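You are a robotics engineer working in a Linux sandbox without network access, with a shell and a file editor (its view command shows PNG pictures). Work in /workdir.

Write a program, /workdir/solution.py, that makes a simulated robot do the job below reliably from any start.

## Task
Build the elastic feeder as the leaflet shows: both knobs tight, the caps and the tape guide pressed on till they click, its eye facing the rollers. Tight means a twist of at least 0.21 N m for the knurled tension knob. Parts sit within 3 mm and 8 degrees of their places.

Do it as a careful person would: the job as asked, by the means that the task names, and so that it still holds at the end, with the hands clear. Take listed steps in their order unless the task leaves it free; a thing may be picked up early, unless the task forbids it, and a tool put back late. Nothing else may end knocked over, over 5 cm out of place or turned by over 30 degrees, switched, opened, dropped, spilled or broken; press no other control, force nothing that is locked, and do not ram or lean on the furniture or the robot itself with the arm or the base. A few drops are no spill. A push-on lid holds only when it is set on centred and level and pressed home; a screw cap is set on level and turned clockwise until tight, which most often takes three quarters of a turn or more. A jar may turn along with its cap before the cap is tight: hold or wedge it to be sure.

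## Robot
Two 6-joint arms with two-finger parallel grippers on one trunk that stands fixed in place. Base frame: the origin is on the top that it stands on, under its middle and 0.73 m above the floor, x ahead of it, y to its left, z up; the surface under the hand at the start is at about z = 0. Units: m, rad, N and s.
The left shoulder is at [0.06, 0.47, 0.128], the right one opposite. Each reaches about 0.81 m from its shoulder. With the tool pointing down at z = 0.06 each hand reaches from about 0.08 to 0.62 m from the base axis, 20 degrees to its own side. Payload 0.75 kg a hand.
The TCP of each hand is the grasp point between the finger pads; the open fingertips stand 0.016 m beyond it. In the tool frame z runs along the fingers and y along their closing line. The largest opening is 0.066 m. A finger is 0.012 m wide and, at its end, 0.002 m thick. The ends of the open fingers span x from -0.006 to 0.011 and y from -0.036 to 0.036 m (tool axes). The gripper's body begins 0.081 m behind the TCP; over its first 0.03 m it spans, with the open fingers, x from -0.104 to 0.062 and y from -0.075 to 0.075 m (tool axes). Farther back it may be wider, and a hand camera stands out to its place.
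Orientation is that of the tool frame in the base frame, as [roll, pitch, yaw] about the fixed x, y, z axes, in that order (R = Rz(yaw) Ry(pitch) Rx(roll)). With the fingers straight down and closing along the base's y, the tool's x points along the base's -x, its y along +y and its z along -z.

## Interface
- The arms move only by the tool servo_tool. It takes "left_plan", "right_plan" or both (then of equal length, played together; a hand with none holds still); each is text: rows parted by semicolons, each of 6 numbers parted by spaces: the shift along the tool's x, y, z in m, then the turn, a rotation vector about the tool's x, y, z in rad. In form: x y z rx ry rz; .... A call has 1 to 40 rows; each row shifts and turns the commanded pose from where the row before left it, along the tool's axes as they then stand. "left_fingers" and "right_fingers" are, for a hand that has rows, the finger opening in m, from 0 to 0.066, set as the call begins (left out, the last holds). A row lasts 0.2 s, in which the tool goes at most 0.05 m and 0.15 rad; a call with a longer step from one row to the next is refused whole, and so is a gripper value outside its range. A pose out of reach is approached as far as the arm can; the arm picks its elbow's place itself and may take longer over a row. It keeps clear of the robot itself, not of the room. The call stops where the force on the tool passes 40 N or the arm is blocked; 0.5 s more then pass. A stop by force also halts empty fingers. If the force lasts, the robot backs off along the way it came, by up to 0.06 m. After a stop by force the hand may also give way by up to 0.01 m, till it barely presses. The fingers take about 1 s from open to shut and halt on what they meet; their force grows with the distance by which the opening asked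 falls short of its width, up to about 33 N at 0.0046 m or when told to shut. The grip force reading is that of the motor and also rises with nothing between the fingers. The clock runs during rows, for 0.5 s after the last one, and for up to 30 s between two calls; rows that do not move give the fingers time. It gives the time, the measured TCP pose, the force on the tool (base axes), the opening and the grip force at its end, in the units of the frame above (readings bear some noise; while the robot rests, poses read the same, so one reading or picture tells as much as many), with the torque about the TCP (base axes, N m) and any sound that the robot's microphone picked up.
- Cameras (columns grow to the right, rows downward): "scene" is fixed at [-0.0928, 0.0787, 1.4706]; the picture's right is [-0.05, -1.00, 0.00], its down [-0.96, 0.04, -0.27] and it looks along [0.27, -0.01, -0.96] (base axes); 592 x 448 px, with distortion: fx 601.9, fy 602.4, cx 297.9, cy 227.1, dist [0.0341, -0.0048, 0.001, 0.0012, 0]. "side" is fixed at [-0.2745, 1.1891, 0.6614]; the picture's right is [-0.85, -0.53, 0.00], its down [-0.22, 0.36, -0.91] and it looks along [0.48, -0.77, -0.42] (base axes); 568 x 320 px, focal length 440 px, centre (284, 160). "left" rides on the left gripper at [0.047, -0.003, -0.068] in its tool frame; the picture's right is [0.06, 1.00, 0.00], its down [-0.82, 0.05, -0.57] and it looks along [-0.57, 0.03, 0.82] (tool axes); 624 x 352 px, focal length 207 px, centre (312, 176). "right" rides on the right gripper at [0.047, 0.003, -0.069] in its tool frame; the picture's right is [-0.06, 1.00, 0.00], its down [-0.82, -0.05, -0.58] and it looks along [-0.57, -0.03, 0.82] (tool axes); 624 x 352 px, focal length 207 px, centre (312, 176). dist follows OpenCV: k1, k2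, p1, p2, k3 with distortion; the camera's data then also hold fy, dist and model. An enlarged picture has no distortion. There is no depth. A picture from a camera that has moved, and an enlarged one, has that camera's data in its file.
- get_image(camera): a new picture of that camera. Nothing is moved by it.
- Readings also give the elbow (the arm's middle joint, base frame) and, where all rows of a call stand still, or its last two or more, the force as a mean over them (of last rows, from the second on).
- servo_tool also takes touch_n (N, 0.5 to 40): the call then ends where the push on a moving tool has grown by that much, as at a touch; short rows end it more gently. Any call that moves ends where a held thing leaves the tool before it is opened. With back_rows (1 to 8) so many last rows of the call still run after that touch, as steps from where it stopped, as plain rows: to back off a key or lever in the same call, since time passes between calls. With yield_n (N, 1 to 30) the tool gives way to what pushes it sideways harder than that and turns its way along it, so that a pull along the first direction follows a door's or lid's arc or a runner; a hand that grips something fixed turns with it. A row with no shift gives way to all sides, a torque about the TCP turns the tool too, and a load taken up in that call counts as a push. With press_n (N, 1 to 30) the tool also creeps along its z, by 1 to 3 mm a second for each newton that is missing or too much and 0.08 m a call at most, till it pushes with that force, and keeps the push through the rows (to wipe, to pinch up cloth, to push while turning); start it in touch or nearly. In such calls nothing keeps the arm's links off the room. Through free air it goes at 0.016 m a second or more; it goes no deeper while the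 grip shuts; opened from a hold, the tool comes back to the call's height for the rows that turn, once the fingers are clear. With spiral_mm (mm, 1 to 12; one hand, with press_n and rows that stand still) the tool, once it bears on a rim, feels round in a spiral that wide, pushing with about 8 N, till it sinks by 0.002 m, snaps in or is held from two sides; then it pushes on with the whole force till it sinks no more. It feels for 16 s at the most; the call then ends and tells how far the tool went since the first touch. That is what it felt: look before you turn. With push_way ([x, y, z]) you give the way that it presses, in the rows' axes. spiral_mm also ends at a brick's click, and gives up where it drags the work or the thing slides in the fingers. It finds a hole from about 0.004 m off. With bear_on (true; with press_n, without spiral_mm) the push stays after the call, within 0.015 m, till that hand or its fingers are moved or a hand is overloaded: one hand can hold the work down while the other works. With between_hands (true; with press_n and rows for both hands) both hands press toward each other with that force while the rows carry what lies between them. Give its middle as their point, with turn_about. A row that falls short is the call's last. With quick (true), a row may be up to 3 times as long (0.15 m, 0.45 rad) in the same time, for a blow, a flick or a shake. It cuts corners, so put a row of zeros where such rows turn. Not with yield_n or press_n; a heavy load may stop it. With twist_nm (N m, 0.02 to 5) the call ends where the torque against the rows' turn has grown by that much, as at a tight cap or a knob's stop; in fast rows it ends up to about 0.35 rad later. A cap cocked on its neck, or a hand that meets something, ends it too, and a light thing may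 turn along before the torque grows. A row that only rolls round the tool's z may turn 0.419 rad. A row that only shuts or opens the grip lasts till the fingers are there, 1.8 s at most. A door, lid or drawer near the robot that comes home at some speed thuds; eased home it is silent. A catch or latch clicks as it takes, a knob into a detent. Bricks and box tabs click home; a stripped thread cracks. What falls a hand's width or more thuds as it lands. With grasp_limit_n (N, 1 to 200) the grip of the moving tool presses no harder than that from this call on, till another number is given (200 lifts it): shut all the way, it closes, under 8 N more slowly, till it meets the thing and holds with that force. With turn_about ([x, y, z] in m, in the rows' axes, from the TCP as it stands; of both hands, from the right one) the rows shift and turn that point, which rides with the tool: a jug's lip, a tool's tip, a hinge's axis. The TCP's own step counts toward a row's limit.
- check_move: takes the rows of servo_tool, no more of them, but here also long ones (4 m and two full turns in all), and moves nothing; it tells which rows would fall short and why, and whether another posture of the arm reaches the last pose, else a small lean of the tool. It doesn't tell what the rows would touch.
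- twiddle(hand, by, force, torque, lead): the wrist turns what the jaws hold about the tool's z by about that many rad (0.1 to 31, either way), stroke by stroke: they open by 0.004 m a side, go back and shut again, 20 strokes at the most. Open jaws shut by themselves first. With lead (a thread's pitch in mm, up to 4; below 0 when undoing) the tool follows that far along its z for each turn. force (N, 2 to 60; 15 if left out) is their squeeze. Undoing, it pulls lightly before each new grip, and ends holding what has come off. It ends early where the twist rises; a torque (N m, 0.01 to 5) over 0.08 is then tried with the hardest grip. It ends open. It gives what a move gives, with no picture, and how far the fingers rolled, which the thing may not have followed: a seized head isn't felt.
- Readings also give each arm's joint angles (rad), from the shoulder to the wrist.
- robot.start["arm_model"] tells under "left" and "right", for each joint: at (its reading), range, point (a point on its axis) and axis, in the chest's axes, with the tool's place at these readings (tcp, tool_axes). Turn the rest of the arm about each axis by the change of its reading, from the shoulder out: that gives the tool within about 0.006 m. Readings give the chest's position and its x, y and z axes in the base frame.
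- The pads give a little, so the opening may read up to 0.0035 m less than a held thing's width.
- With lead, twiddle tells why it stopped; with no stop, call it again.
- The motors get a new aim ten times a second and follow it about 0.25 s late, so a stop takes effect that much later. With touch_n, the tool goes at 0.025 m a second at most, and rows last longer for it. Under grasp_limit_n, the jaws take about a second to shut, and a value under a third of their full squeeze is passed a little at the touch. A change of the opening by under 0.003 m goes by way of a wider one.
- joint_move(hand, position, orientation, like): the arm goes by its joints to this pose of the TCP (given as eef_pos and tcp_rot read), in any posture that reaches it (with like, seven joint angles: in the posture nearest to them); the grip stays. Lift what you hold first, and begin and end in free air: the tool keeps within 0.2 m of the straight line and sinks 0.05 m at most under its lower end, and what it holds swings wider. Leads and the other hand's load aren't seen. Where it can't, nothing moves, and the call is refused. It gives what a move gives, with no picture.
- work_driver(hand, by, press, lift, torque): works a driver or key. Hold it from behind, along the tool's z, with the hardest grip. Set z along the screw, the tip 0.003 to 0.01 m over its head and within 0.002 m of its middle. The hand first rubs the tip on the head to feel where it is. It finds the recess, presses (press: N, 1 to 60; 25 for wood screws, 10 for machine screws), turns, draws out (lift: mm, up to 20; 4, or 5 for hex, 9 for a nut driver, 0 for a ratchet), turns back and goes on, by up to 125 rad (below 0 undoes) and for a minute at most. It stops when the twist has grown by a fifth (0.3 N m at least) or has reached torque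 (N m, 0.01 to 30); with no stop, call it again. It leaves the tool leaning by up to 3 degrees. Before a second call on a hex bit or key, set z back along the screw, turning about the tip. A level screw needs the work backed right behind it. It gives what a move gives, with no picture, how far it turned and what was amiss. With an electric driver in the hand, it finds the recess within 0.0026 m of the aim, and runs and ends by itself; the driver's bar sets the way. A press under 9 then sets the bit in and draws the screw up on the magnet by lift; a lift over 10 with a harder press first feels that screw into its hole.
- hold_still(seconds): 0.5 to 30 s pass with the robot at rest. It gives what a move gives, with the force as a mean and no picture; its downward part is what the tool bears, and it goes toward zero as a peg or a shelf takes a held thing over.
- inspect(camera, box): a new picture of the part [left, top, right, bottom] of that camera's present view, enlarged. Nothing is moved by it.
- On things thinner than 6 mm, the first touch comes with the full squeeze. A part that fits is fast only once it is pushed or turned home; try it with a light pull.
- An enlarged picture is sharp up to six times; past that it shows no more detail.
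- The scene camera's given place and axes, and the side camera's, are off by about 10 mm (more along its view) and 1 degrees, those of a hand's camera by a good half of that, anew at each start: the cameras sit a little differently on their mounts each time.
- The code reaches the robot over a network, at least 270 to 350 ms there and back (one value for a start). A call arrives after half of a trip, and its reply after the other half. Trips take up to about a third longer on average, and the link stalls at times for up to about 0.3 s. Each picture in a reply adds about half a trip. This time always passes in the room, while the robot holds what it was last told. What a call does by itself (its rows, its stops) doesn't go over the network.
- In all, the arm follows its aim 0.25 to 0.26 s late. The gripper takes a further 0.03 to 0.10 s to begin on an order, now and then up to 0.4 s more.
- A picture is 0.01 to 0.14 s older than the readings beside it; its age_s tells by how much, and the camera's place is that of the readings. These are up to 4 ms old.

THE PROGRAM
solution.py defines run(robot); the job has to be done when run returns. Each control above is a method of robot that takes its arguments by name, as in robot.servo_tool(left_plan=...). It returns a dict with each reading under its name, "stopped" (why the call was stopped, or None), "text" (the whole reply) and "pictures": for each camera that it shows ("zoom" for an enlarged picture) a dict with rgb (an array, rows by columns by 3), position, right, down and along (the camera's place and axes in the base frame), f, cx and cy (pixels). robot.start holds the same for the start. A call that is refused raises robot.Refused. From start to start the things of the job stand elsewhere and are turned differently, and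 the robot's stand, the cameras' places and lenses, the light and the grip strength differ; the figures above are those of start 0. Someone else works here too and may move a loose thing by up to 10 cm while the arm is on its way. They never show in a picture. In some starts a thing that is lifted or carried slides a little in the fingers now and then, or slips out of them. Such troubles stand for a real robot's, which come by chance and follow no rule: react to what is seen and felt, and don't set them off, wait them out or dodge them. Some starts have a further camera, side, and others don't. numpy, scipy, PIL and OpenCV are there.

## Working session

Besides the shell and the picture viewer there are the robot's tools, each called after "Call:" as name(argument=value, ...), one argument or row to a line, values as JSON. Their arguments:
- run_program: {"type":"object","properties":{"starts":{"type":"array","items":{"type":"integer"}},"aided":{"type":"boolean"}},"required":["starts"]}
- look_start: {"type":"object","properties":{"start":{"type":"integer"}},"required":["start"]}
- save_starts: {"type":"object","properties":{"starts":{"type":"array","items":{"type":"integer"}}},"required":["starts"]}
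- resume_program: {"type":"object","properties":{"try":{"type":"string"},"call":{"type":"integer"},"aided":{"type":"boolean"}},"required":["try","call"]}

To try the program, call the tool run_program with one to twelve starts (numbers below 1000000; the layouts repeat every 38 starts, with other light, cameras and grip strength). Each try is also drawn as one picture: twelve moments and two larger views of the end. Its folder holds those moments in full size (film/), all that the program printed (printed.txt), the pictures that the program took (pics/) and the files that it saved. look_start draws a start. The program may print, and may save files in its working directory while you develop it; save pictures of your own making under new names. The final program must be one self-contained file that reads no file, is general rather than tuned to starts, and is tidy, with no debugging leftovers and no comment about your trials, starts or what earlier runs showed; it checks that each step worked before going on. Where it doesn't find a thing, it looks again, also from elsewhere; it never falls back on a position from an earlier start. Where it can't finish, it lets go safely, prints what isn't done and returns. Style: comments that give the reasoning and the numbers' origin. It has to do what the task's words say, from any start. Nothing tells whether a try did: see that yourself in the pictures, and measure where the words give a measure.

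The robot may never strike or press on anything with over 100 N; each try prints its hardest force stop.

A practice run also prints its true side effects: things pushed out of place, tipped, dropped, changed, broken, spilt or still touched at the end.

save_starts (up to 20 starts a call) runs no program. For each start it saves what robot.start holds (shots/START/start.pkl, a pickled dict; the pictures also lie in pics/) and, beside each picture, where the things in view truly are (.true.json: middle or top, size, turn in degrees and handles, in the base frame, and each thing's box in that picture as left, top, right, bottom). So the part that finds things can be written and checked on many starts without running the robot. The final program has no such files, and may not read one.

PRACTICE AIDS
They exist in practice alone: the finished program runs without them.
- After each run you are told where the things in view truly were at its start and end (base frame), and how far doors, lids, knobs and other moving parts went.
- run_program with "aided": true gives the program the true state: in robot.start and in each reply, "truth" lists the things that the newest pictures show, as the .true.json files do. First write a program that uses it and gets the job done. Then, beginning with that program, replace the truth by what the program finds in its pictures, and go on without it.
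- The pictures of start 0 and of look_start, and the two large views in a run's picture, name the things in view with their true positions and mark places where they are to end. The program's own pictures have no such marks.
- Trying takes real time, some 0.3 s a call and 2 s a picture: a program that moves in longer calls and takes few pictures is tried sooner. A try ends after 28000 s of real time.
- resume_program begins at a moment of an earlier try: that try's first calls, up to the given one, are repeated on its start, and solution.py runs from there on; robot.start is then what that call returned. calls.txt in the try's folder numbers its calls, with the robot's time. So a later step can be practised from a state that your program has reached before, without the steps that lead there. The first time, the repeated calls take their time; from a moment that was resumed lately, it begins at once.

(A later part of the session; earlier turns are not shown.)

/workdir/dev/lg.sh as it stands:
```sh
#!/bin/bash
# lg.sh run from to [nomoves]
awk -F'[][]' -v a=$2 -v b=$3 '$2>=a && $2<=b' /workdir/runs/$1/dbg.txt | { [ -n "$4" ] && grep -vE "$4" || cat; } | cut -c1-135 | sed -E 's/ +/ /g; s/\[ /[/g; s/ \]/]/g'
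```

```bash
cd /workdir; cp -r src src_v13; cd dev; ./lg.sh 038_start327 440 640 | cut -c1-200 | head -120; ls ../runs/038_start327 ../runs/038_start327/film
```

```text
[440] base left surprise 0.9 [249. -56.1 152.8] [0.2 -0.2 -0.2 -0. -0. -0.]
[440] offset [1.11 0.09] miss 1.11 over entry 12.4 [0. -0.1 -0.1]
[441] . l 0 [253. -73. 140.] err [0.2 2.3 -6.9] F [-0. 1. -3.] w 56.5 t [0. 1. 0. -4.] 
[442] . l 0 [259. -73. 128.] err [1.1 0.3 -1.2] F [0. -2. 1.] w 56.5 t [0. 1. 0. -4.] 
[443] load plate [3.3 0.2 18.2] moved [0.1 -0. 0.1] [0. 0. 0.] 0.72
[444] base left surprise 0.5 [248.9 -56. 152.8] [0.3 -0.1 -0.4 -0. -0. -0.]
[444] offset [0.82 -0.61] miss 1.02 over entry 4.4 [-0.3 -0.1 -0.1]
[445] . l 0 [259. -73. 116.] err [1.1 0.6 -0.8] F [0. -1. 1.] w 56.5 t [0. 1. 1. -4.] 
[445] entered plate -6.8 
[446] load plate [3.2 0.3 18.3] moved [-0.1 0. -0.1] [0. 0.1 0.] 0.75
[447] base left surprise 0.4 [248.9 -55.9 152.8] [0.3 -0.1 -0.2 -0. -0. 0.]
[447] offset [0.54 -0.75] miss 0.93 over entry -8.0 [-0.3 -0. -0.1]
[448] . l 5 [259. -73. 101.] err [0.7 1.1 -1.2] F [1. -2. 2.] w 56.5 t [0. 1. 1. -4.] 
[448] ledge plate 0 -6.2
[449] . l 5 [260. -73. 87.] err [1.2 0.7 0.2] F [-1. -1. 0.] w 56.5 t [0. 1. 1. -4.] 
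[450] . l 5 [260. -73. 70.] err [1.4 0.3 -1.1] F [1. -1. 1.] w 56.5 t [0. 1. 1. -4.] 
[451] . l 5 [260. -74. 54.] err [1.4 0.2 -1.6] F [-1. -1. 0.] w 56.5 t [0. 1. 1. -4.] 
[452] . l 5 [260. -74. 39.] err [1.5 -0.1 -0.2] F [0. 1. 8.] w 56.5 t [0. 1. 1. -4.] 
[453] . l 6 [260. -74. 39.] err [1.5 -0.1 -0.2] F [0. -1. 12.] w 56.5 t [0. 1. 1. -4.] 
[453] pressed plate height -0.2 []
[454] . l 2 [260. -74. 39.] err [1.8 0. -0.] F [-0. -1. 7.] w 56.5 t [0. 1. 1. -4.] 
[455] . l 5 [260. -73. 40.] err [1.3 0.5 0.4] F [-1. 3. -1.] w 65.7 t [0. 1. 1. -4.] 
[456] base left surprise 0.7 [248.9 -55.7 152.8] [-0. -0.5 0.2 0. 0. 0.1]
[457] on pin plate [-0. -0. -0.3] yaw -0.0 0.73
[458] . l 7 [260. -74. 134.] err [1.2 -0. 1.5] F [1. -2. 0.] w 65.7 t [0. 1. 1. -4.] 
[458] DONE the plate on the inner spindle
[459] . l 25 [518. 314. 245.] err [1. -1.2 2.] F [0. 0. -2.] w 65.7 t [0. 1. 1. -4.] 
[460] . l 0 [522. 320. 222.] err [0.6 0.2 1.9] F [1. -0. 1.] w 65.7 t [0. 1. 1. -4.] 
[461] == the black spool on the outer spindle left cost 2.9 direct [0.619 0.288] tilt 0.48 lean 0.0
[462] . l 13 [618. 286. 115.] err [0.1 3.1 -0.5] F [0. -0. -1.] w 65.7 t [0. 1. -0. -4.] 
[463] . l 0 [620. 290. 104.] err [0.5 1.2 -0.3] F [2. 0. 1.] w 65.7 t [0. 1. -0. -4.] 
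[465] measure spool [0. -0.1] yaw 0 z 0.5 0.7
[466] . l 0 [617. 284. 87.] err [0.6 0. 0.] F [1. 0. 1.] w 65.7 t [1. 1. -0. 1.] 
[467] . l 0 [620. 290. 74.] err [1. 1.2 -0.6] F [0. -0. 2.] w 65.7 t [1. 1. -0. 1.] 
[468] measure spool [0.9 0.1] yaw 0 z 0.8 0.63
[469] . l 0 [620. 291. 39.] err [0.4 1.2 -0.5] F [1. -1. 1.] w 65.7 t [1. 1. 0. 1.] 
[470] . l 5 [620. 291. 39.] err [0.4 1.2 -1.] F [-0. -0. 5.] w 54.0 t [1. 1. 0. 1.] 
[471] load spool [17.5 0.3 33.7] moved [-0.6 -1.5 -0.] [0.6 0.6 -0.] 0.71
[472] . l 41 [581. 277. 116.] err [256.9 390.3 -74.] F [-4. 2. -0.] w 0.0 t [1. 1. 0. 1.] stopped in row 9 (left hand): the held th
[472] SETBACK the spool slipped out
[473] . l 4 [583. 278. 148.] err [1.8 0.4 -21.6] F [0. -0. -2.] w 0.0 t [1. 1. 0. 1.] 
[474] . l 0 [582. 278. 170.] err [0.3 0.5 0.4] F [1. 0. -2.] w 0.0 t [1. 1. 0. 1.] 
[475] . l 5 [582. 278. 171.] err [0.3 0.5 1.4] F [0. -0. -2.] w 0.0 t [1. 1. 0. 1.] 
[476] . l 11 [485. 309. 241.] err [0.9 1.6 1.8] F [0. 1. -2.] w 66.2 t [1. 1. 0. 1.] 
[477] . l 0 [489. 313. 221.] err [0.7 0.4 1.3] F [1. 0. 2.] w 66.2 t [1. 1. 0. 1.] 
[478] new spool [0.62 0.288] 0.82 []
[478] == the black spool on the outer spindle left cost 2.9 direct [0.62 0.288] tilt 0.48 lean 0.0
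[479] . l 15 [618. 283. 116.] err [-0.2 1.1 0.5] F [-1. 0. -3.] w 66.2 t [1. 1. -1. 1.] 
[480] . l 0 [621. 289. 103.] err [1. 0.8 -1.] F [2. -1. 0.] w 66.2 t [1. 1. -1. 1.] 
[483] leans spool [0.71, 0.28] [0.2 0.22 0.22 0.24 0.24 0.23 0.2 0.21 0.18 0.2 0.2 0.24 0.23 0.21 0.28 0.19 0.2 0.18]
[483] measure spool [-0.4 -0.2] yaw 0 z 0.7 0.71
[484] . l 0 [618. 283. 86.] err [0.7 -0.4 -0.5] F [1. -1. 1.] w 66.2 t [1. 0. 0. -1.] 
[485] . l 0 [620. 289. 74.] err [1. -0.1 -0.9] F [0. 0. 2.] w 66.2 t [1. 0. 0. -1.] 
[486] measure spool [1.2 -0.2] yaw 0 z 0.8 0.65
[487] . l 0 [621. 288. 40.] err [1. -0.2 0.3] F [1. 0. 1.] w 66.2 t [1. 0. 1. -1.] 
[488] . l 5 [621. 289. 38.] err [0.4 0.4 -1.8] F [-1. 0. 2.] w 53.6 t [1. 0. 1. -1.] 
[489] load spool [17.2 0.3 32.9] moved [-0.3 -0.7 0.1] [0.8 0.6 -0.1] 0.73
[490] . l 41 [324. -113. 189.] err [-0.3 -0.2 -0.5] F [2. -2. -1.] w 53.6 t [1. 0. 1. -1.] 
[491] . l 41 [324. -113. 191.] err [-0.7 -0.2 0.8] F [2. -3. -1.] w 53.5 t [1. 0. 1. -1.] 
[492] . l 0 [331. -112. 158.] err [0.8 -0.3 -1.8] F [1. -1. 2.] w 53.5 t [1. 0. 1. -1.] 
[493] load spool [17.2 0.2 32.8] moved [0.1 -0. 0.1] [0. 0.1 0.] 0.71
[494] base left surprise 0.7 [248.9 -55.8 152.9] [0.3 0.5 0.1 0. 0. 0.1]
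[494] offset [-0.2 0.34] miss 0.39 over entry 15.1 [-0.3 -0.2 -0.]
[495] . l 0 [325. -113. 168.] err [0.5 0.3 -5.2] F [-1. -0. -2.] w 53.5 t [1. 1. 2. 0.] 
[496] . l 0 [331. -111. 148.] err [0.7 0.3 0.8] F [-0. -1. 1.] w 53.5 t [1. 1. 2. 0.] 
[497] load spool [17.1 0.2 32.7] moved [-0. 0. 0.] [0. 0.1 0.] 0.72
[498] base left surprise 0.8 [248.9 -55.7 152.9] [-0.1 0.3 0.1 0. 0. 0.1]
[498] offset [1.02 -0.51] miss 1.14 over entry 3.8 [-0.4 -0.3 -0.]
[499] . l 0 [332. -112. 130.] err [1.4 0.2 -5.3] F [2. -2. 2.] w 53.5 t [1. 1. 2. 0.] 
[499] entered spool -11.3 
[500] load spool [17.2 0.2 32.7] moved [0. -0. -0.] [0. -0.1 -0.] 0.68
[501] base left surprise 1.3 [249.1 -56. 152.9] [0. 0.3 -0.3 0. -0. 0.]
[501] offset [0.84 -1.02] miss 1.32 over entry -12.8 [-0.5 -0.6 0.1]
[502] . l 5 [332. -112. 115.] err [1. 0.8 -5.8] F [2. -2. 1.] w 53.5 t [1. 1. 2. 0.] 
[502] ledge spool 0 -10.8
[503] . l 5 [332. -112. 101.] err [1.2 1.1 -6.3] F [1. -3. 1.] w 53.5 t [1. 1. 2. 0.] 
[504] . l 5 [332. -112. 92.] err [1.4 0.7 -2.] F [1. -1. 1.] w 53.5 t [1. 1. 2. 0.] 
[505] . l 5 [332. -112. 79.] err [1.4 0.7 -1.3] F [-0. 1. 2.] w 53.5 t [1. 1. 2. 0.] 
[506] . l 5 [332. -112. 68.] err [1.3 0.9 1.5] F [-4. 7. 5.] w 53.5 t [1. 1. 2. 0.] 
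[507] . l 6 [332. -112. 68.] err [1.3 0.5 1.] F [-2. 4. 11.] w 53.5 t [1. 1. 2. 0.] 
[507] pressed spool height 1.0 []
[508] . l 2 [332. -112. 67.] err [1.2 0.7 -0.4] F [-1. 4. 10.] w 53.5 t [1. 1. 2. 0.] 
[509] . l 5 [332. -112. 67.] err [1.4 0.8 -0.3] F [-0. 0. 0.] w 63.8 t [1. 1. 2. 0.] 
[510] base left surprise 1.1 [249. -55.7 152.9] [-0.1 0.2 0.3 0.1 0. 0.1]
[511] on pin spool [0.3 -0.8 0.1] yaw 0.0 0.59
[512] . l 6 [333. -113. 150.] err [2.4 -0.2 -2.5] F [-2. 6. -2.] w 63.8 t [1. 1. 2. 0.] 
[512] DONE the black spool on the outer spindle
[512] == the white spool on the inner spindle left cost 1.1 direct [0.235 0.315] tilt 0.24 lean 0.0
[513] . l 27 [230. 310. 117.] err [-1.7 -1. 0.9] F [1. -0. -2.] w 63.8 t [1. 1. 2. 0.] 
[514] . l 0 [237. 314. 108.] err [0.9 -1.2 3.9] F [-0. 1. 1.] w 63.8 t [1. 1. 2. 0.] 
[516] measure spool [0.6 0.1] yaw 0 z 0.1 0.6
[517] . l 0 [231. 311. 88.] err [-0.1 -0.5 1.5] F [0. 0. 0.] w 63.8 t [-0. -0. -2. 1.] 
[518] . l 0 [235. 315. 75.] err [-0.3 -1.1 1.1] F [-0. -1. 2.] w 63.8 t [-0. -0. -2. 1.] 
[519] measure spool [0.2 0.3] yaw 0 z 0.3 0.64
[520] . l 0 [231. 313. 84.] err [-0.8 0.9 -2.4] F [1. 1. -2.] w 63.8 t [-1. 0. -2. 5.] 
[521] . l 0 [235. 316. 75.] err [-0.1 -0.2 0.1] F [0. -0. 2.] w 63.8 t [-1. 0. -2. 5.] 
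[522] measure spool [0.2 -0.3] yaw 0 z 0.4 0.63
[523] . l 0 [236. 316. 40.] err [0.8 -0. 0.5] F [1. 0. 2.] w 63.8 t [-1. 0. -3. 5.] 
[524] . l 5 [236. 317. 38.] err [0.6 0.1 -1.3] F [-0. -1. 5.] w 54.4 t [-1. 0. -3. 5.] 
[525] load spool [10.3 0.5 36.4] moved [-0.2 0.1 -0.1] [0.2 0.3 0.] 0.71
[526] . l 28 [253. -75. 181.] err [-1.1 2.1 -3.4] F [0. -0. -3.] w 54.6 t [-1. 0. -3. 5.] 
[527] . l 0 [258. -76. 161.] err [-2.3 0.7 0.4] F [-1. -0. 4.] w 54.7 t [-1. 0. -3. 5.] 
[528] load spool [10.3 0.2 36.3] moved [0.1 0.2 0.1] [0.2 0.1 -0.] 0.18
[529] load spool [3.1 0.7 39.1] moved [-6. 4.8 -1.] [1.8 2. 0.] 0.27
[529] SETBACK the spool can't be made out in the hand
[530] . l 1 [259. -75. 165.] err [-0.9 1.5 -5.5] F [-2. 6. -4.] w 54.4 t [-1. 0. -3. 5.] 
[531] . l 5 [259. -75. 164.] err [-0.6 1. -5.7] F [-2. 6. -2.] w 54.4 t [-1. 0. -3. 5.] 
[532] . l 22 [155. 285. 213.] err [-1.1 2.2 -0.6] F [1. -0. -3.] w 54.4 t [-1. 0. -3. 5.] 
[533] . l 0 [161. 286. 200.] err [-1.1 0.9 -0.2] F [0. -1. 1.] w 54.4 t [-1. 0. -3. 5.] 
[535] . l 19 [215. 176. 117.] err [-0. 0.3 -2.5] F [1. -1. -3.] w 54.4 t [-1. 0. -3. 5.] 
[536] . l 0 [220. 179. 107.] err [-0.2 0.3 -0.6] F [0. 0. 1.] w 54.4 t [-1. 0. -3. 5.] 
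[537] load spool [10.3 0.1 36.] moved [-0.3 -0.1 0.4] [-0.1 0. -0.] 0.22
[538] load spool [15.7 0.4 26.7] moved [-3.7 6.5 8.2] [24.8 13.9 -0.2] 0.38
[539] . l 0 [216. 175. 70.] err [1. -0.5 2.8] F [1. 0. 5.] w 54.4 t [-1. 0. -2. 5.] 
[540] . l 0 [221. 168. 66.] err [0.6 -10.1 11.2] F [-1. -7. 14.] w 54.4 t [-1. 0. -2. 5.] 
[541] . l 4 [224. 173. 44.] err [2.9 -5.2 0.9] F [-2. 3. 23.] w 54.2 t [-1. 0. -11. 5.] 
[542] . l 6 [224. 173. 44.] err [3.3 -5.7 0.9] F [-0. -0. 24.] w 54.2 t [-1. 0. -11. 5.] 
[543] . l 2 [224. 173. 44.] err [3.3 -5.9 0.2] F [-0. -0. 22.] w 54.2 t [-1. 0. -11. 5.] 
[544] . l 5 [222. 178. 35.] err [1. -0.5 -8.7] F [0. -0. 3.] w 65.8 t [-1. 0. -11. 5.] 
[545] . l 4 [221. 181. 82.] err [-0.1 2.2 -10.5] F [-0. -0. -2.] w 65.8 t [-1. 0. -11. 5.] 
../runs/038_start327:
calls.txt
dbg.txt
film
film.png
log.pkl
pics
printed.txt
solution.py

../runs/038_start327/film:
00_0s.png
01_50s.png
02_93s.png
03_151s.png
04_247s.png
05_342s.png
06_534s.png
07_694s.png
08_860s.png
09_1032s.png
10_1168s.png
11_1305s.png
```

```bash
cd /workdir; cat src/h_work.py
```

```text
# ---------------------------------------------------------------- doing the job

class Setback(Exception):
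    """Something went wrong that a fresh attempt can mend."""


class Unfinished(Exception):
    """The job can't go on."""


# At this height the fingertips, and whatever they hold, are above the finished feeder.
CLEAR = 0.17
# The knobs' thread: its pitch, and more turning (rad) than its 39 rad of length can take.
PITCH, LONGEST_TURN = 1.25 * MM, 60


def is_tight(twists):
    """Whether these readings of a knob's twist, each good to 0.03 N m, show more than the 0.21 N m asked.

    Up to 0.06 N m of a reading is the wrist's friction. The aim is 0.35 N m, but weak fingers begin to slip there.
    """
    firm = sorted(twist for twist in twists if twist > 0.21)
    return len(firm) >= 3 and np.mean(firm[-3:]) > (0.35 if len(firm) < 10 else 0.3)


def resting(arm, aside=False):
    """Where an idle hand waits: out of the other's way, or (aside) out of the scene camera's view as well."""
    sign = np.sign(SHOULDER[arm.side][1])
    return pointing_down((0.12, 0.76 * sign, 0.3), 1.36 * sign) if aside else pointing_down((0.33, 0.5 * sign, 0.3), 0)


class Job:
    # Views of the base (back, height, yaw, tilt) that differ enough to tell the joints' offsets apart.
    VIEWS = [(0.1, 0.24, 0, 0), (0.1, 0.2, 1.3, 0), (0.1, 0.2, -1.3, 0), (0.02, 0.17, 0, 0.45), (0.2, 0.2, 0, 0.3)]
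    # Spots (angle outward and distance from a shoulder) whose views together cover all that the arm can reach.
    SPOTS = [(0.3, 0.34), (0.2, 0.56), (-0.3, 0.56), (-0.5, 0.3), (-0.75, 0.56), (-1.2, 0.45)]

    def __init__(self, robot):
        self.calibration = Calibration()
        self.arms = [Arm(robot, side, self.calibration) for side in SHOULDER]
        self.overview, self.table = Overview(robot), Table(self.calibration)
        self.base_lost = False
        self.hint = None  # where a part that has gone missing was last known to be
        self.done = []

    # ------------------------------------------------------------ moving

    def check(self, arm):
        if arm.load and arm.width < 1.5 * MM:
            raise Setback("the %s slipped out" % arm.load.kind)
        if arm.hitch or np.linalg.norm((arm.pose - arm.aimed_pose)[:3, 3]) > 0.02:
            arm.lost = True
            raise Setback("the %s arm was held up: %s" % (arm.side, arm.hitch or "it didn't arrive"))

    def lift(self, arm):
        """Takes a hand straight up out of whatever it is among."""
        if arm.aimed_pose[2, 3] < CLEAR - 5 * MM:
            arm.rise(CLEAR - arm.aimed_pose[2, 3])
        if arm.lost:
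            arm.jump(arm.aimed_pose)

    def travel(self, arm, goal, fingers=None):
        """Takes a hand over everything on the table to goal, after the other has made room."""
        other = self.arms[arm is self.arms[0]]
        if abs(other.pose[1, 3]) < 0.45 or other.pose[2, 3] < 0.25:
            self.move(other, resting(other))
        self.move(arm, goal, fingers)

    def move(self, arm, goal, fingers=None):
        if arm.lost:
            self.lift(arm)
        points = hand_points(arm.width, fingers or arm.width)
        if arm.load:
            points = np.vstack([points, apply(inverse(arm.grip), hull(arm.load.shape))])
        roomy, tight = (self.table.relief(margin, [arm.load]) for margin in (15 * MM, 2 * MM))
        arm.land(goal, route(arm, goal, points, roomy, tight), fingers)
        self.check(arm)

    def clear_view(self):
        for arm in self.arms:
            if np.linalg.norm((arm.pose - resting(arm, aside=True))[:3, 3]) > 0.08:
                self.travel(arm, resting(arm, aside=True))
        return self.overview.look()

    def view_of(self, arm, point, back, height, yaw=0.0, tilt=0.0):
        """A tool pose whose camera looks at point from the shoulder's side, drawn in until it is free and in reach."""
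        way, relief, points = heading(point - SHOULDER[arm.side]), self.table.relief(15 * MM), hand_points(0.066)
        for back in back + np.arange(0, 0.4, 0.02):
            pose = pointing_down((*(point - about_z(way)[:, 0] * back)[:2], height), way + yaw, tilt)
            if arm.reaches(pose) and relief.headroom(apply(pose, points)) > 0.015:
                return pose
        return None

    def sweep(self, near=None):
        """Pictures from the hands, with the area that each shows well; first those closest to near."""
        spots = [(arm, SHOULDER[arm.side] + about_z(angle * np.sign(SHOULDER[arm.side][1]))[:, 0] * reach)
                 for arm in self.arms for angle, reach in self.SPOTS]
        if near is not None:
            spots.sort(key=lambda spot: np.linalg.norm((spot[1] - near)[:2]))
        for arm, spot in spots:
            yield self.look_down(arm, spot), around(spot, 0.2)

    def look_down(self, arm, spot):
        pose = self.view_of(arm, spot, 0.1, 0.22)
        self.travel(arm, resting(arm) if pose is None else pose, fingers=0.066)
        return arm.look()

    def nearest_arm(self, position):
        return min(self.arms, key=lambda arm: np.linalg.norm(position - SHOULDER[arm.side]))

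    # ------------------------------------------------------------ getting to know the table

    def base_in(self, picture):
        """The base's pose in this picture's camera, the right way round, or None."""
        place = find_base(picture)
        spread = np.diag([0.02, 0.02, 0.03, 0.02, 0.02, 0.05]) ** 2
        fit = place is not None and fit_base(picture, inverse(picture.pose) @ on_table(*place), spread, 30)
        verdict = lettering(picture, fit[0]) if fit else 0
        #D dbg('base_in', place, verdict)
        if abs(verdict) < 0.08:
            return None
        return fit[0] if verdict > 0 else fit[0] @ frame(turn=about_z(np.pi))

    def locate_base(self):
        """Finds the base anew: in the scene picture, else with the hands."""
        for picture, _ in chain([(self.clear_view(), AREA)], self.sweep(np.array([0.25, 0, 0]))):
            pose = self.base_in(picture)
            if pose is not None:
                pose = picture.pose @ pose
                return self.calibration.place_base([*pose[:2, 3], heading(pose[:, 0])], 0.02)
        raise Unfinished("the feeder base isn't to be found")

    def calibrate(self, arm):
        """Looks at the base from several sides until the arm's errors are known; returns the pictures."""
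        for _ in range(3):
            pictures = []
            for view in self.VIEWS:
                pose = self.view_of(arm, self.calibration.base[:3, 3], *view)
                if pose is not None:
                    self.travel(arm, pose, fingers=0.066)
                    picture = arm.look()
                    if self.calibration.see_base(arm.side, arm.q, picture, 60 if len(pictures) < 3 else 14) is not None:
                        pictures.append((picture, arm.q))
            if len(pictures) >= len(self.VIEWS) - 1:
                for picture, q in pictures:
                    picture.pose = self.calibration.camera(arm.side, q)
                return [picture for picture, _ in pictures]
            self.locate_base()
        raise Unfinished("the %s hand can't make out the base" % arm.side)

    def prepare(self):
        for arm in self.arms:
            arm.jump(resting(arm))
        self.locate_base()
        pictures = [picture for arm in self.arms for picture in self.calibrate(arm)]
        whole = self.clear_view()
        pose = self.base_in(whole)
        if pose is not None:
            correction = self.calibration.base @ inverse(pose) @ inverse(whole.pose)
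            # A camera is a few centimetres and degrees off at most; more would mean that the base has moved.
            shift = np.linalg.norm((whole.pose @ pose - self.calibration.base)[:3, 3])
            if shift < 0.06 and np.linalg.norm(turn_of(correction)) < 6 * DEG:
                self.overview.correction, whole.pose = correction, correction @ whole.pose
        self.table.leaflet = find_leaflet(pictures + [whole])
        #D dbg('leaflet', None if self.table.leaflet is None else self.table.leaflet[:2, 3])
        for picture in self.overview.tiles(whole, places_in(AREA, 0.02)):
            self.table.absorb(picture)
        # Every part is also something to keep clear of, so all are sought before any is touched.
        for picture in pictures:
            if self.table.missing():
                self.table.absorb(picture, around(self.calibration.base[:3, 3], 0.25))
        if self.table.missing():
            for picture, area in self.sweep():
                self.table.absorb(picture, area)
                if not self.table.missing():
                    break
        #D dbg('missing', self.table.missing())
        for part in self.table.loose:
            part.doubtful = False
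        return True

    def search(self, found, near):
        """Looks again until found(): from above the place near, then everywhere, each time less strictly."""
        def looks():
            if near is not None:
                # A part may have been moved by 0.1 m, and one that is dropped can bounce about as far.
                picture = self.look_down(self.nearest_arm(near), near)
                yield from ((picture, around(near, 0.18), 0), (picture, around(near, 0.12), 0.45))
            for lenience in (0, 0.2, 0.45):
                whole = self.clear_view()
                for area in ([] if near is None else [around(near, 0.12)]) + [AREA]:
                    for picture in self.overview.tiles(whole, places_in(area, 0.02)):
                        yield picture, AREA, lenience
                yield from ((*look, lenience) for look in self.sweep(near))

        for look in looks():
            self.table.absorb(*look)
            if found():
                return

    # ------------------------------------------------------------ close looks

    def see_loose(self, arm, part, slack):
        """A loose part's pose from an enlarged picture; a part that isn't there is struck off."""
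        lean, position, least = part.lean, part.position, CRISP[part.kind]
        picture = arm.zoom_on(part.shape, part.pose @ attitude(part.shape, lean), slack + 4 * MM)
        score, pose, place = *fit_resting(picture, part.shape, part.pose, lean, slack), part.pose
        # Far from the base the calibration can be off in height by nearly a centimetre. A much better fit shows that.
        for other in [shifted(part.pose, UP * level * MM) for level in (-8, -4, 4, 8)] if score < least + 0.22 else []:
            fit = fit_resting(picture, part.shape, other, lean, slack)
            if fit[0] > max(score, 0.6):
                score, pose, place = *fit, other
        if part.doubtful or score < least:
            # Taken for upright, a fallen part seems to be up to 2 cm from where it is.
            picture, part.doubtful = arm.zoom_on(part.shape, part.pose, 0.03), False
            fits = [(*fit_resting(picture, part.shape, place @ frame(turn=about_z(yaw)), other, 0.02), other)
                    for other in part.shape.leans for yaw in (ROUND[::2] if other == ON_SIDE else [0])]
            #D dbg('leans', part.kind, [round(max(f[0] for f in fits if f[2] == o), 2) for o in part.shape.leans], np.round([f[0] for f in fits if f[2] == ON_SIDE], 2)); KEEP.setdefault('exam', []).append((picture.n, part.kind, part.pose))
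            # It is the lesser harm to turn an upright part over in vain.
            score, pose, part.lean = max(fits, key=lambda fit: fit[0] + 0.05 * (fit[2] == ON_HEAD))
        #D before = part.pose; note_fit('table', part, picture, pose @ attitude(part.shape, part.lean), score, 0)
        # Of so many ways to lie, one fits anything a little.
        if score < least + 0.12 * bool(part.lean):
            self.table.refute(part)
            #D dbg('measure', part.kind, 'FAILED', round(score, 2))
            raise Setback("the %s isn't where it was seen" % part.kind)
        part.seen(picture, pose)
        #D dbg('measure', part.kind, ((part.pose - before)[:2, 3] / MM).round(1), 'yaw', round(heading(part.pose[:, 0]) / DEG), 'z', round((picture.pose @ pose)[2, 3] / MM, 1), round(score, 2))
        if part.lean != lean:
            raise Setback("the %s isn't the way up that was thought" % part.kind)
        # What has been moved needs a fresh look from above, at what is now round it too.
        if np.linalg.norm(part.position - position) > slack + 5 * MM:
            raise Setback("the %s has moved" % part.kind)
        # The height as this camera sees it is the one that fits this hand.
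        return frame((picture.pose @ pose)[:3, 3], part.pose[:3, :3])

    def see_load(self, arm):
        """Measures how the held part sits in the fingers, where it may have slid or tipped; False if it can't."""
        part, grip, best = arm.load, arm.grip, CRISP[arm.load.kind]
        # Shutting shifts a part between the fingers. After that it can only slide along the pads or turn between them.
        if part.crispness:
            near = [0.4 * MM, 0.4 * MM, 1 * MM, 0.008, 0.015, 0.01 * (part.kind == "bridge")]
        else:
            near = [1 * MM, 2 * MM, 0.6 * MM, 0.01, 0.015, 0.03 * (part.kind == "bridge")]
        far = [0.01, near[1], 0.01, near[3], 0.5, near[5]]
        usual = max(best + 0.12, 0.85 * part.crispness)
        for reach, sideways, lean, spread in ((2 * MM, 2 * MM, 3 * DEG, near), (9 * MM, 1 * MM, 33 * DEG, far)):
            picture = arm.zoom_on(part.shape, arm.pose @ inverse(grip), reach + 3 * MM)
            tool = inverse(picture.pose) @ arm.pose
            steps = steps_of(span(reach, MM), span(sideways, MM), span(reach, MM), 0, span(lean, 3 * DEG), 0)
            pose, score = fit_shape(picture, part.shape, tool @ inverse(grip), steps, spread, grip @ frame((0, 0, 8 * MM)))
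            #D note_fit('hand', part, picture, pose, score, 0); d = six_of(grip @ inverse(tool) @ pose); dbg('load', part.kind, ((inverse(tool) @ pose)[:3, 3] / MM).round(1), 'moved', (d[:3] / MM).round(1), (d[3:] / DEG).round(1), round(score, 2))
            if score > best:
                pose = turn_to_eye(picture, pose, 20 * DEG) if part.kind == "guide" else pose
                # Each look builds on the last, so the frame is made square again, or rounding errors would multiply.
                arm.grip = small(six_of(inverse(pose) @ tool))
                part.crispness, best = score, score + 0.03
            if score > usual:
                break
        return best > CRISP[part.kind]

    def see_base(self, arm):
        """The base's pose as this hand sees it now; what is left of the arm's errors is then the same for both."""
        picture = arm.look()
        self.calibration.loosen_base(0.3 * MM)
        pose = self.calibration.see_base(arm.side, arm.q, picture, 14)
        if pose is None:
            self.base_lost = True
            raise Setback("the base isn't where it was")
        return self.calibration.camera(arm.side, arm.q) @ pose

    def see_on_pin(self, arm, part, base, highest):
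< truncated lines 275-457 >
...t the waist last turned.
            aside = -push * arm.give - about_z(arm.aim[0])[:, 1] * 0.2 * MM
            base = self.line_up(arm, step, aside)
            if base is None:
                continue
            # On the tip it would stay 6 mm short; the arm is soft enough for that to do no harm.
            arm.jump(arm.lower(shifted(base @ step.at(step.entry - 6 * MM) @ arm.grip, aside)))
            self.check(arm)
            blocked = self.felt_height(arm, base) > step.entry - 2 * MM
            #D dbg('entered', step.kind, '%.1f' % ((self.felt_height(arm, base) - step.entry) / MM), 'BLOCKED' if blocked else '')
            # A click in the pause for a picture would go unheard.
            if step.clicks and not blocked:
                return base
            base, miss, height = self.offset(arm, step)
            # A knob sinks only half as far as the others, so it has to be better in line to count as on.
            margin = (1.6 if step.kind == "knob" else 3) * MM
            if miss < margin and height < step.entry - margin:
                return base
            arm.rise(0.018)
            self.check(arm)
        raise Setback("the %s won't go onto the pin" % step.kind)

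    def pass_ledge(self, arm, step, base):
        """Takes the held part from a spindle's thread onto its shank; False if it stays caught on the ledge between."""
        def at(height, aside=0.0):
            return shifted(base @ step.at(LEDGE + height) @ arm.grip, aside)

        way = []
        for first in np.arange(7) * 1.2:
            arm.follow(arm.path_through([*way, arm.lower(at(-5 * MM))], 4 * MM), rest=1)
            #D dbg('ledge', step.kind, round(first / 1.2), '%.1f' % ((self.felt_height(arm, base) - LEDGE) / MM))
            if arm.hitch or self.felt_height(arm, base) < LEDGE - 2.5 * MM:
                return not arm.hitch
            # It only passes within 0.5 mm of the middle. So it is lifted off, and swept across the middle in a star
            # while it sinks slowly; each point is held for two rows, since the arm follows a row late.
            star = [at(height, about_z(first + 2.75 * k)[:, 0] * 2 * MM) for k, height in enumerate(np.linspace(1, -2.5, 7) * MM)]
            way = [at(2 * MM), *np.repeat(star, 2, axis=0)]
        return False

    def slide_down(self, arm, step, base):
        """Takes the held part down its pin; False if it sticks on the way."""
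        if step.rest < LEDGE - 5 * MM < self.felt_height(arm, base) and not self.pass_ledge(arm, step, base):
            return False
        height = (inverse(base) @ arm.aimed_pose @ inverse(arm.grip))[2, 3]
        # The arm pushes with 1 to 3 N for each mm that it aims too low, so short stages keep a jam harmless.
        for stage in np.linspace(height, min(height, step.rest), int(abs(height - step.rest) / 0.016) + 2)[1:]:
            arm.go(arm.lower(base @ step.at(stage) @ arm.grip), step=4 * MM, rest=1)
            if self.felt_height(arm, base) > stage + 9 * MM or arm.hitch:
                return False
        return True

    def press(self, arm, step, base):
        """Slides the held part down, pushes it home and lets go; returns the height at which it was felt to stop."""
        if self.slide_down(arm, step, base):
            # It takes about 9 N to click; at 23 N the fingers slide.
            for force in [12, 20] if step.clicks else [3]:
                if "snap" not in arm.sounds[-1:] and not arm.hitch:
                    arm.push(force)
        height = self.felt_height(arm, base)
        #D dbg('pressed', step.kind, 'height %.1f' % ((height - step.rest) / MM), arm.sounds)
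        self.release(arm, NARROW_GAP)
        return height

    def confirm(self, arm, part, felt):
        """Sees that a part just let go is home, and takes the hand off it."""
        step = part.step
        seen = self.see_on_pin(arm, part, self.see_base(arm), max(felt, step.rest) + 8 * MM)
        arm.rise(max(step.entry - step.rest, part.shape.top) + 0.01)
        # With the pin through it a part can't have gone elsewhere, even if the picture shows it poorly.
        # But a knob can, and the bridge may be on the wrong pins.
        if seen is None and step.kind in ("knob", "bridge") or (felt if seen is None else seen[2, 3]) > step.rest + 2.5 * MM:
            raise Setback("%s isn't down" % step)
        # What stays silent and down under two more full pushes has clicked unheard between two calls.
        part.presses_due = {"snap": 0, "pop": 2}[arm.sounds[-1]] if arm.sounds else part.presses_due - 1
        if step.clicks and part.presses_due > 0:
            raise Setback("%s hasn't clicked" % step)
        if seen is not None and step.kind == "guide" and abs(heading(seen[:, 0])) > 6 * DEG:
            raise Setback("the guide's eye doesn't face the rollers")

    def visit(self, arm, part, grip, gap):
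        """Brings the open hand over a part's pin; returns the base's pose and the part's frame on it."""
        step = part.step
        self.travel(arm, self.calibration.base @ step.at(step.entry + rise_over(part) + 0.012) @ grip, opening_for(part, gap))
        for _ in range(2):
            base = self.see_base(arm)
            seen = self.see_on_pin(arm, part, base, step.entry + 2 * MM)
            if seen is not None:
                return base, seen
            arm.land(shifted(arm.aimed_pose, UP * 0.02))
            self.check(arm)
        self.table.assign(part, None)
        raise Setback("the %s isn't on its pin" % part.kind)

    def retake(self, part):
        """Takes a fresh hold of a part that is on its pin but not known to be home; returns the arm and the base's pose."""
        site = Surroundings(self.table, part).pin_site(part.step)
        carry = Carry(self.arms, site, site)
        if not np.isfinite(carry.cost):
            raise Unfinished("no hand can get at %s" % part.step)
        base, seen = self.visit(carry.arm, part, carry.grip, NARROW_GAP)
        pose = self.grasp(carry.arm, part, carry.grip, base @ seen, lambda: self.see_base(carry.arm) @ seen)
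        return carry.arm, pose @ inverse(seen)

    # ------------------------------------------------------------ the knobs

    def stroke(self, arm, knob, tool, yaw, last, twists):
        """Turns the held knob from yaw toward last, or until it is tight; returns the yaw reached.

        tool(yaw) is the hand's pose. Twists that are felt are added to the list.
        """
        single_steps, most = 2, len(twists) + 12
        while yaw > last + 0.09 and not is_tight(twists) and len(twists) < most:
            # The twist grows by 0.7 N m per rad and fades at rest, so once it is felt it is read after every 0.08 rad.
            path = [arm.readings_at(tool(turn)) for turn in np.arange(yaw, last, -0.08)[1:36]]
            if single_steps:
                arm.follow(path[:1])
            else:
                arm.follow(path, twist_nm=0.14)
            yaw += wrap(yaw_of(arm.aimed_pose) - yaw_of(tool(yaw)))
            #D dbg('stroke', 'yaw %.2f' % yaw, 'twist %.3f' % arm.twist)
            if not arm.holds(knob):
                raise Setback("the fingers slid off the knob")
            if arm.twist > 0.13:
                twists.append(arm.twist)
            single_steps = 3 if arm.hitch or arm.twist > 0.13 else max(single_steps - 1, 0)
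        return yaw

    def tighten(self, knob):
        """Screws a knob down, stroke by stroke, until it is tight."""
        step, opening = knob.step, opening_for(knob, WIDE_GAP)
        plan = plan_strokes(self.table, self.arms, knob, self.calibration.base @ step.at(step.rest))
        if plan is None:
            raise Unfinished("no hand can turn %s" % step)
        arm, tilt, yaws = plan
        base, seen = self.visit(arm, knob, grip_on(knob, yaws[0], tilt), WIDE_GAP)
        height, turned, twists = min(seen[2, 3], step.rest), 0.0, []

        def tool(yaw, rise=0.0):
            # The knob is upright, however the base seems to lean.
            return frame(apply(base, step.at(height + rise)[:3, 3]), self.calibration.base[:3, :3]) @ grip_on(knob, yaw, tilt)

        while True:
            if turned > LONGEST_TURN or len(twists) > 60:
                raise Unfinished("%s doesn't get tight" % step)
            # The knob belongs on the axis that the wrist rolls round.
            for _ in range(4):
                base = self.see_base(arm)
                if not arm.settle(tool(yaws[0]), 0.9 * MM):
                    break
                self.check(arm)
            self.shut_on(arm, knob)
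            try:
                # Aiming a little low lets the hand follow the thread.
                yaw = self.stroke(arm, knob, lambda turn: tool(turn, -1.5 * MM), yaws[0], yaws[-1], twists)
            finally:
                arm.set_fingers(opening)
            turned += yaws[0] - yaw
            height = max(height - PITCH * (yaws[0] - yaw) / (2 * np.pi), step.seat[2, 3])
            #D dbg('turned %.2f' % turned, is_tight(twists), np.round(twists, 2))
            if is_tight(twists):
                break
            if arm.lost:
                self.travel(arm, tool(yaws[0], rise_over(knob) + 0.012))
            else:
                arm.land(tool(yaws[0]), [tool(turn, 4 * MM) for turn in yaws[yaws > yaw][::-3]])
                self.check(arm)
        seen = self.see_on_pin(arm, knob, self.see_base(arm), step.entry)
        arm.rise(rise_over(knob) + 0.02)
        if seen is not None and seen[2, 3] > step.seat[2, 3] + 3.5 * MM:
            raise Unfinished("%s is stiff before it is down" % step)

    # ------------------------------------------------------------ one step, with fresh attempts

    def fetch(self, step):
        """Picks up a part for this step; returns the arm, or None if the part was only moved or righted for the next attempt."""
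        def candidates():
            return [part for part in self.table.loose if part.kind == step.kind and part.winding == step.winding]

        # A spool that was only seen from above, where its flange hides the winding, is looked at first.
        hints = [part.position for part in self.table.loose if step.winding and part.kind == step.kind and not part.winding]
        # A dropped part is sought at once, even if its twin would do, since it may lie in the way.
        if not candidates() or step.kind in self.table.missing():
            self.search(lambda: candidates() and step.kind not in self.table.missing(), (hints + [self.hint])[0])
        if not candidates():
            raise Unfinished("the %s isn't to be found" % step.kind)
        cost, carry, direct = min((plan_step(self.table, self.arms, part, step) for part in candidates()),
                                  key=lambda plan: plan[0] - 10 * plan[1].part.score)
        part, self.hint = carry.part, carry.part.position
        if not np.isfinite(cost):
            self.table.absorb(self.look_down(self.nearest_arm(part.position), part.position), around(part.position, 0.15))
            # A faint sighting where no hand can get is most likely none.
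            if part in self.table.loose and part.score < SURE[part.kind]:
                self.table.refute(part)
            raise Setback("no hand can take the %s" % part.kind)
        #D dbg('==', step, carry.arm.side, 'cost %.1f' % cost, 'direct' if direct else 'via %s' % carry.target.pose[:2, 3], part.position[:2].round(3), 'tilt %.2f' % np.arccos(-carry.grip[2, 2]), 'lean %.1f' % part.lean)
        pose = self.approach(carry, step.winding)
        if part.shape is BRIDGE_ON_EDGE:
            return self.lay_flat(carry, pose)
        self.pick(carry, pose)
        return carry.arm if direct else self.put_down(carry.arm, carry.target, carry.last_grip)

    def attempt(self, step):
        """One go at a step, from however far it has got; True once the step is done."""
        part = next((part for part in self.table.fitted if part.step is step), None)
        if part is None:
            arm = self.fetch(step)
            if arm is None:
                return False
            part, base = arm.load, self.thread(arm, step)
            self.confirm(arm, part, self.press(arm, step, base))
        elif step.kind != "knob":
            arm, base = self.retake(part)
            self.confirm(arm, part, self.press(arm, step, base))
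        if step.kind == "knob":
            self.tighten(part)
        return True

    def recover(self):
        """Frees both hands. What is still held is put down; what was dropped is sought by the next attempt."""
        for arm in self.arms:
            self.lift(arm)
            if arm.load:
                arm.set_fingers(0)
                if arm.width < 1.5 * MM:
                    part, arm.load, self.hint = arm.load, None, arm.pose[:3, 3] * [1, 1, 0]
                    # Only what slips out right over its pin can have fallen onto it.
                    if part.step and np.linalg.norm((apply(self.calibration.base, part.step.seat[:3, 3]) - self.hint)[:2]) > 0.03:
                        self.table.assign(part, None)
        for arm in self.arms:
            if arm.load:
                self.put_aside(arm)
        if self.base_lost:
            self.locate_base()
            self.calibrate(self.nearest_arm(self.calibration.base[:3, 3]))
            self.base_lost = False

    def insist(self, action, troubled=False):
        """Repeats an action, with the hands freed after each setback, until it reports success."""
        reason, self.hint, self.table.mishaps = "a part is put down and taken up again without end", None, []
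        for _ in range(20):
            try:
                if troubled:
                    self.recover()
                troubled = False
                if action():
                    return
            except Setback as setback:
                #D dbg('SETBACK', setback)
                troubled, reason = True, setback
                self.table.mishaps += [arm.pose for arm in self.arms if arm.pose[2, 3] < 0.2]
        raise Unfinished(reason)

    def build(self):
        self.insist(self.prepare)
        for step in STEPS:
            self.insist(lambda: self.attempt(step))
            self.done.append(step)
            #D note_step(self, step)

    def stand_clear(self):
        """Puts down whatever is held and takes both hands away."""
        self.base_lost = False
        self.insist(self.clear_view, troubled=True)


def run(robot):
    job = Job(robot)
    #D KEEP['job'] = job
    try:
        job.build()
        print("The feeder is built.")
    except Exception as reason:
        # Whatever has stopped the job, the hands still have to be freed.
        undone = [str(step) for step in STEPS if step not in job.done]
        #D undone = undone[:1]; dbg('UNFINISHED', reason)
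        print("Stopped because %s. Not done: %s." % (reason, "; ".join(undone)))
    try:
        job.stand_clear()
    except Exception as reason:
        print("The hands aren't clear: %s." % reason)
```

```bash
cd /workdir; sed -n 275,458p src/h_work.py
```

```text
        """A part's frame on the base if it shows on its pin with its foot no higher than that, else None."""
        step, lowest = part.step, part.step.seat[2, 3] - 3 * MM
        middle = base @ step.at((lowest + highest) / 2)
        picture = arm.zoom_on(part.shape, middle, (highest - lowest) / 3 + 4 * MM)
        # The pin holds it to within half a millimetre sideways.
        steps = steps_of(span(0.6 * MM, 0.6 * MM), span(0.6 * MM, 0.6 * MM), span((highest - lowest) / 2, 0.7 * MM), 0, 0, 0)
        pose, score = fit_shape(picture, part.shape, inverse(picture.pose) @ middle, steps,
                                [0.4 * MM, 0.4 * MM, 0.1, 0.005, 0.005, 0.005 * (part.kind == "bridge")])
        found = inverse(base) @ picture.pose @ (turn_to_eye(picture, pose, 90 * DEG) if part.kind == "guide" else pose)
        #D note_fit('pin', part, picture, pose, score, 0, inverse(picture.pose) @ base @ step.seat); dbg('on pin', part.kind, ((found - step.seat)[:3, 3] / MM).round(1), 'yaw %.1f' % (heading(found[:, 0]) / DEG), round(score, 2))
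        # What lies under a part has edges much like its own.
        if score < max(CRISP[part.kind], 0.39) or np.linalg.norm((found - step.seat)[:2, 3]) > 3 * MM:
            return None
        return frame(found[:3, 3], about_z(heading(found[:, 0])))

    # ------------------------------------------------------------ taking and putting down

    def grasp(self, arm, part, grip, pose, locate):
        """Lines the open fingers up just over a part, goes down and shuts them.

        locate() measures the part's pose anew; the last one is returned.
        """
        for _ in range(3):
            for _ in range(3):
                if not arm.settle(shifted(pose @ grip, UP * (rise_over(part) + 6 * MM)), 1.2 * MM):
                    break
                self.check(arm)
                pose = locate()
            arm.jump(arm.lower(pose @ grip))
            if 1.2 * MM < -arm.miss(pose @ grip)[2] < 6 * MM and not arm.hitch:
                arm.jump(arm.lower(shifted(arm.aimed_pose, UP * arm.miss(pose @ grip)[2])))
            self.check(arm)
            # A little too high, the fingertips may be on the table; on a part they would be 6 mm too high at least.
            outward, sideways, up, _ = arm.miss(pose @ grip)
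            if np.hypot(outward, sideways) < 2.5 * MM and abs(up) < 3.5 * MM:
                break
            arm.rise(rise_over(part) + 0.012)
        else:
            raise Setback("the fingers don't get down round the %s" % part.kind)
        # A click may come at any time from here on, even from the fingers' shutting.
        arm.sounds.clear()
        self.shut_on(arm, part)
        arm.load, arm.grip, part.crispness = part, inverse(pose) @ arm.pose, 0.0
        return pose

    def shut_on(self, arm, part):
        opening = arm.width
        arm.set_fingers(0)
        if not arm.holds(part):
            arm.set_fingers(opening)
            raise Setback("the fingers missed the %s" % part.kind)

    def approach(self, carry, winding):
        """Brings the open hand over a loose part and sees that the plan still holds; returns the part's pose."""
        arm, part = carry.arm, carry.part
        planned = part.pose
        above = shifted(part.pose @ carry.grip, UP * max(rise_over(part) + 0.03, 0.065))
        self.travel(arm, above, opening_for(part, carry.source.gap))
        self.table.absorb(arm.look(), around(part.position, 0.1))
        if part not in self.table.loose:
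            raise Setback("the %s has gone" % part.kind)
        pose = self.see_loose(arm, part, 10 * MM)
        if part.winding != winding:
            raise Setback("this spool isn't the %s one" % winding)
        site = Surroundings(self.table, part).site(part.pose, carry.source.gap)
        turned = abs(turn_of(inverse(planned) @ part.pose)[2])
        if site.cost(arm, carry.grip) > carry.source.cost(arm, carry.grip) + 2.5 or turned > 0.3:
            raise Setback("things lie otherwise than planned")
        return pose

    def pick(self, carry, pose):
        arm, part = carry.arm, carry.part
        self.grasp(arm, part, carry.grip, pose, lambda: self.see_loose(arm, part, 4 * MM))
        self.table.loose.remove(part)
        # From here on the frame is the part's own, turned so that it ends square with its target's.
        arm.grip, part.lean = inverse(attitude(part.shape, part.lean)) @ frame(turn=about_z(carry.spin)) @ arm.grip, 0
        self.see_load(arm)

    def lay_flat(self, carry, pose):
        """Tips a bridge that stands on its edge over with the shut fingers, toward the side that has more room."""
        arm, part, shape = carry.arm, carry.part, SHAPES["bridge"]
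        reliefs = Surroundings(self.table, part).reliefs
        # It rolls over one of its lower edges, so its middle moves by both half widths.
        flat = max((part.pose @ frame((sign * (part.shape.radius + shape.radius), 0, 0)) for sign in (-1, 1)),
                   key=lambda place: sum((relief.gaps(apply(place, shape.foot)) >= 0).sum() for relief in reliefs))
        # At 15 mm the fingertips push well above its middle, and pass over it once it is down.
        tool, way = shifted(pose @ carry.grip, UP * (15 - TIP_HEIGHT[part.kind]) * MM), (flat - part.pose)[:3, 3]
        arm.set_fingers(0)
        arm.land(shifted(tool, -way))
        self.check(arm)
        arm.go(shifted(tool, way / 2), step=3 * MM, rest=2)
        # The next approach sees whether it has fallen.
        part.shape, part.pose, part.doubtful = shape, flat, True
        self.check(arm)
        arm.rise(0.04)

    def release(self, arm, gap):
        """Lets go. The push is taken off first, or the hand would lurch down as it opens."""
        part = arm.load
        arm.ease()
        arm.load = None
        arm.set_fingers(opening_for(part, gap))

    def put_down(self, arm, site, grip):
        """Puts the held part down at a site, with the hand as the grip that was planned for there has it."""
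        part, place, tool = arm.load, site.pose[:3, 3], site.pose @ grip
        # Something may have been moved there. The view is from the side, since the load hides what is under it.
        view = self.view_of(arm, place, 0.12, 0.2, yaw=np.copysign(1.3, -arm.aim[5]))
        if view is not None:
            self.travel(arm, view)
            self.table.absorb(arm.look(), around(place, 0.03))
            if self.table.relief(8 * MM, [part]).headroom(apply(site.pose, part.shape.foot)) < 0:
                raise Setback("the place for the %s is taken" % part.kind)
        self.travel(arm, shifted(tool, UP * 0.07))
        self.see_load(arm)
        # A part that has tipped in the fingers is levelled if there is room for that; else it rights itself on the table.
        if np.linalg.norm(turn_of(inverse(grip) @ arm.grip)) < 0.6 and np.isfinite(site.cost(arm, arm.grip)):
            tool = site.pose @ arm.grip
        tool = shifted(tool, -UP * apply(tool, np.vstack([TIPS, apply(inverse(arm.grip), hull(part.shape))]))[:, 2].min())
        arm.land(shifted(tool, UP * 0.012))
        self.check(arm)
        arm.go(arm.lower(tool), step=4 * MM, rest=1)
        arm.push(3)
        if (arm.pose - tool)[2, 3] > 6 * MM:
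            raise Setback("the %s didn't get down to the table" % part.kind)
        part.left_at(arm.pose @ inverse(arm.grip))
        self.release(arm, site.gap)
        self.table.loose.append(part)
        arm.rise(rise_over(part) + 0.02)

    def put_aside(self, arm):
        """Puts the held part down at whichever free place nearby suits the way that it is held."""
        part = arm.load
        self.table.assign(part, None)
        sites = Surroundings(self.table, part).free_sites([arm.pose[:3, 3], SHOULDER[arm.side]])
        options = [(site.cost(arm, grip) + surcharge, yaw, site, grip) for site in sites
                   for yaw in ([0, np.pi] if part.kind in ORIENTED else np.arange(0, 360, 20) * DEG)
                   for grip, surcharge in ((frame(turn=about_z(yaw)) @ arm.grip, 0),
                                           (grip_on(part, yaw + yaw_of(arm.grip), 0), 10))]
        cost, yaw, site, grip = min(options, key=lambda option: option[0], default=(np.inf, 0, None, None))
        if not np.isfinite(cost):
            raise Unfinished("there is no place to put the %s down" % part.kind)
        arm.grip = frame(turn=about_z(yaw)) @ arm.grip
        self.put_down(arm, site, grip)

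    # ------------------------------------------------------------ fitting a part

    def offset(self, arm, step):
        """Looks at the held part and the base: the base's pose, the part's worst miss sideways, and its height."""
        if not self.see_load(arm):
            raise Setback("the %s can't be made out in the hand" % step.kind)
        base = self.see_base(arm)
        pose, bores = inverse(base) @ arm.pose @ inverse(arm.grip), arm.load.shape.bores * [1, 1, 0]
        miss = np.linalg.norm((apply(pose, bores) - apply(step.seat, bores))[:, :2], axis=1).max()
        #D dbg('offset', ((pose - step.seat)[:2, 3] / MM).round(2), 'miss %.2f' % (miss / MM), 'over entry %.1f' % ((pose[2, 3] - step.entry) / MM), (turn_of(pose) / DEG).round(1))
        return base, miss, pose[2, 3]

    @staticmethod
    def felt_height(arm, base):
        return (inverse(base) @ arm.pose @ inverse(arm.grip))[2, 3]

    def line_up(self, arm, step, aside):
        """Brings the held part to 6 mm over its pin's tip, and aside; returns the base's pose, or None if it isn't in line."""
        # A bore is 0.5 mm wider in radius than its pin, and the bevels lead in as much again.
        for within in np.array([0.6, 0.6, 0.6, 0.6, 0.8, 0.8, 1.0]) * MM:
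            base = self.offset(arm, step)[0]
            seated = base @ step.at(step.rest) @ arm.grip
            room = self.table.relief(0, [arm.load]).headroom(apply(seated, hand_points(arm.width)))
            if not arm.reaches(seated) or room < -5 * MM:
                raise Setback("the %s sits too badly in the fingers" % step.kind)
            if not arm.settle(shifted(base @ step.at(step.entry + 6 * MM) @ arm.grip, aside), within):
                return base
            self.check(arm)
        return None

    def thread(self, arm, step):
        """Lines the held part up over its pin and lowers it onto the tip; returns the base's pose."""
        self.table.assign(arm.load, step)
        self.hint = apply(self.calibration.base, step.at(0)[:3, 3])
        self.travel(arm, self.calibration.base @ step.at(step.entry + 0.018) @ arm.grip)
        for push in (1.2, 2.4, -0.4):
            # A push on a bevel makes the arm give way sideways, so the aim lies against that by a newton or two.
            # While it sinks, the hand also creeps on by 0.2 mm the way that the waist last turned.
            aside = -push * arm.give - about_z(arm.aim[0])[:, 1] * 0.2 * MM
```

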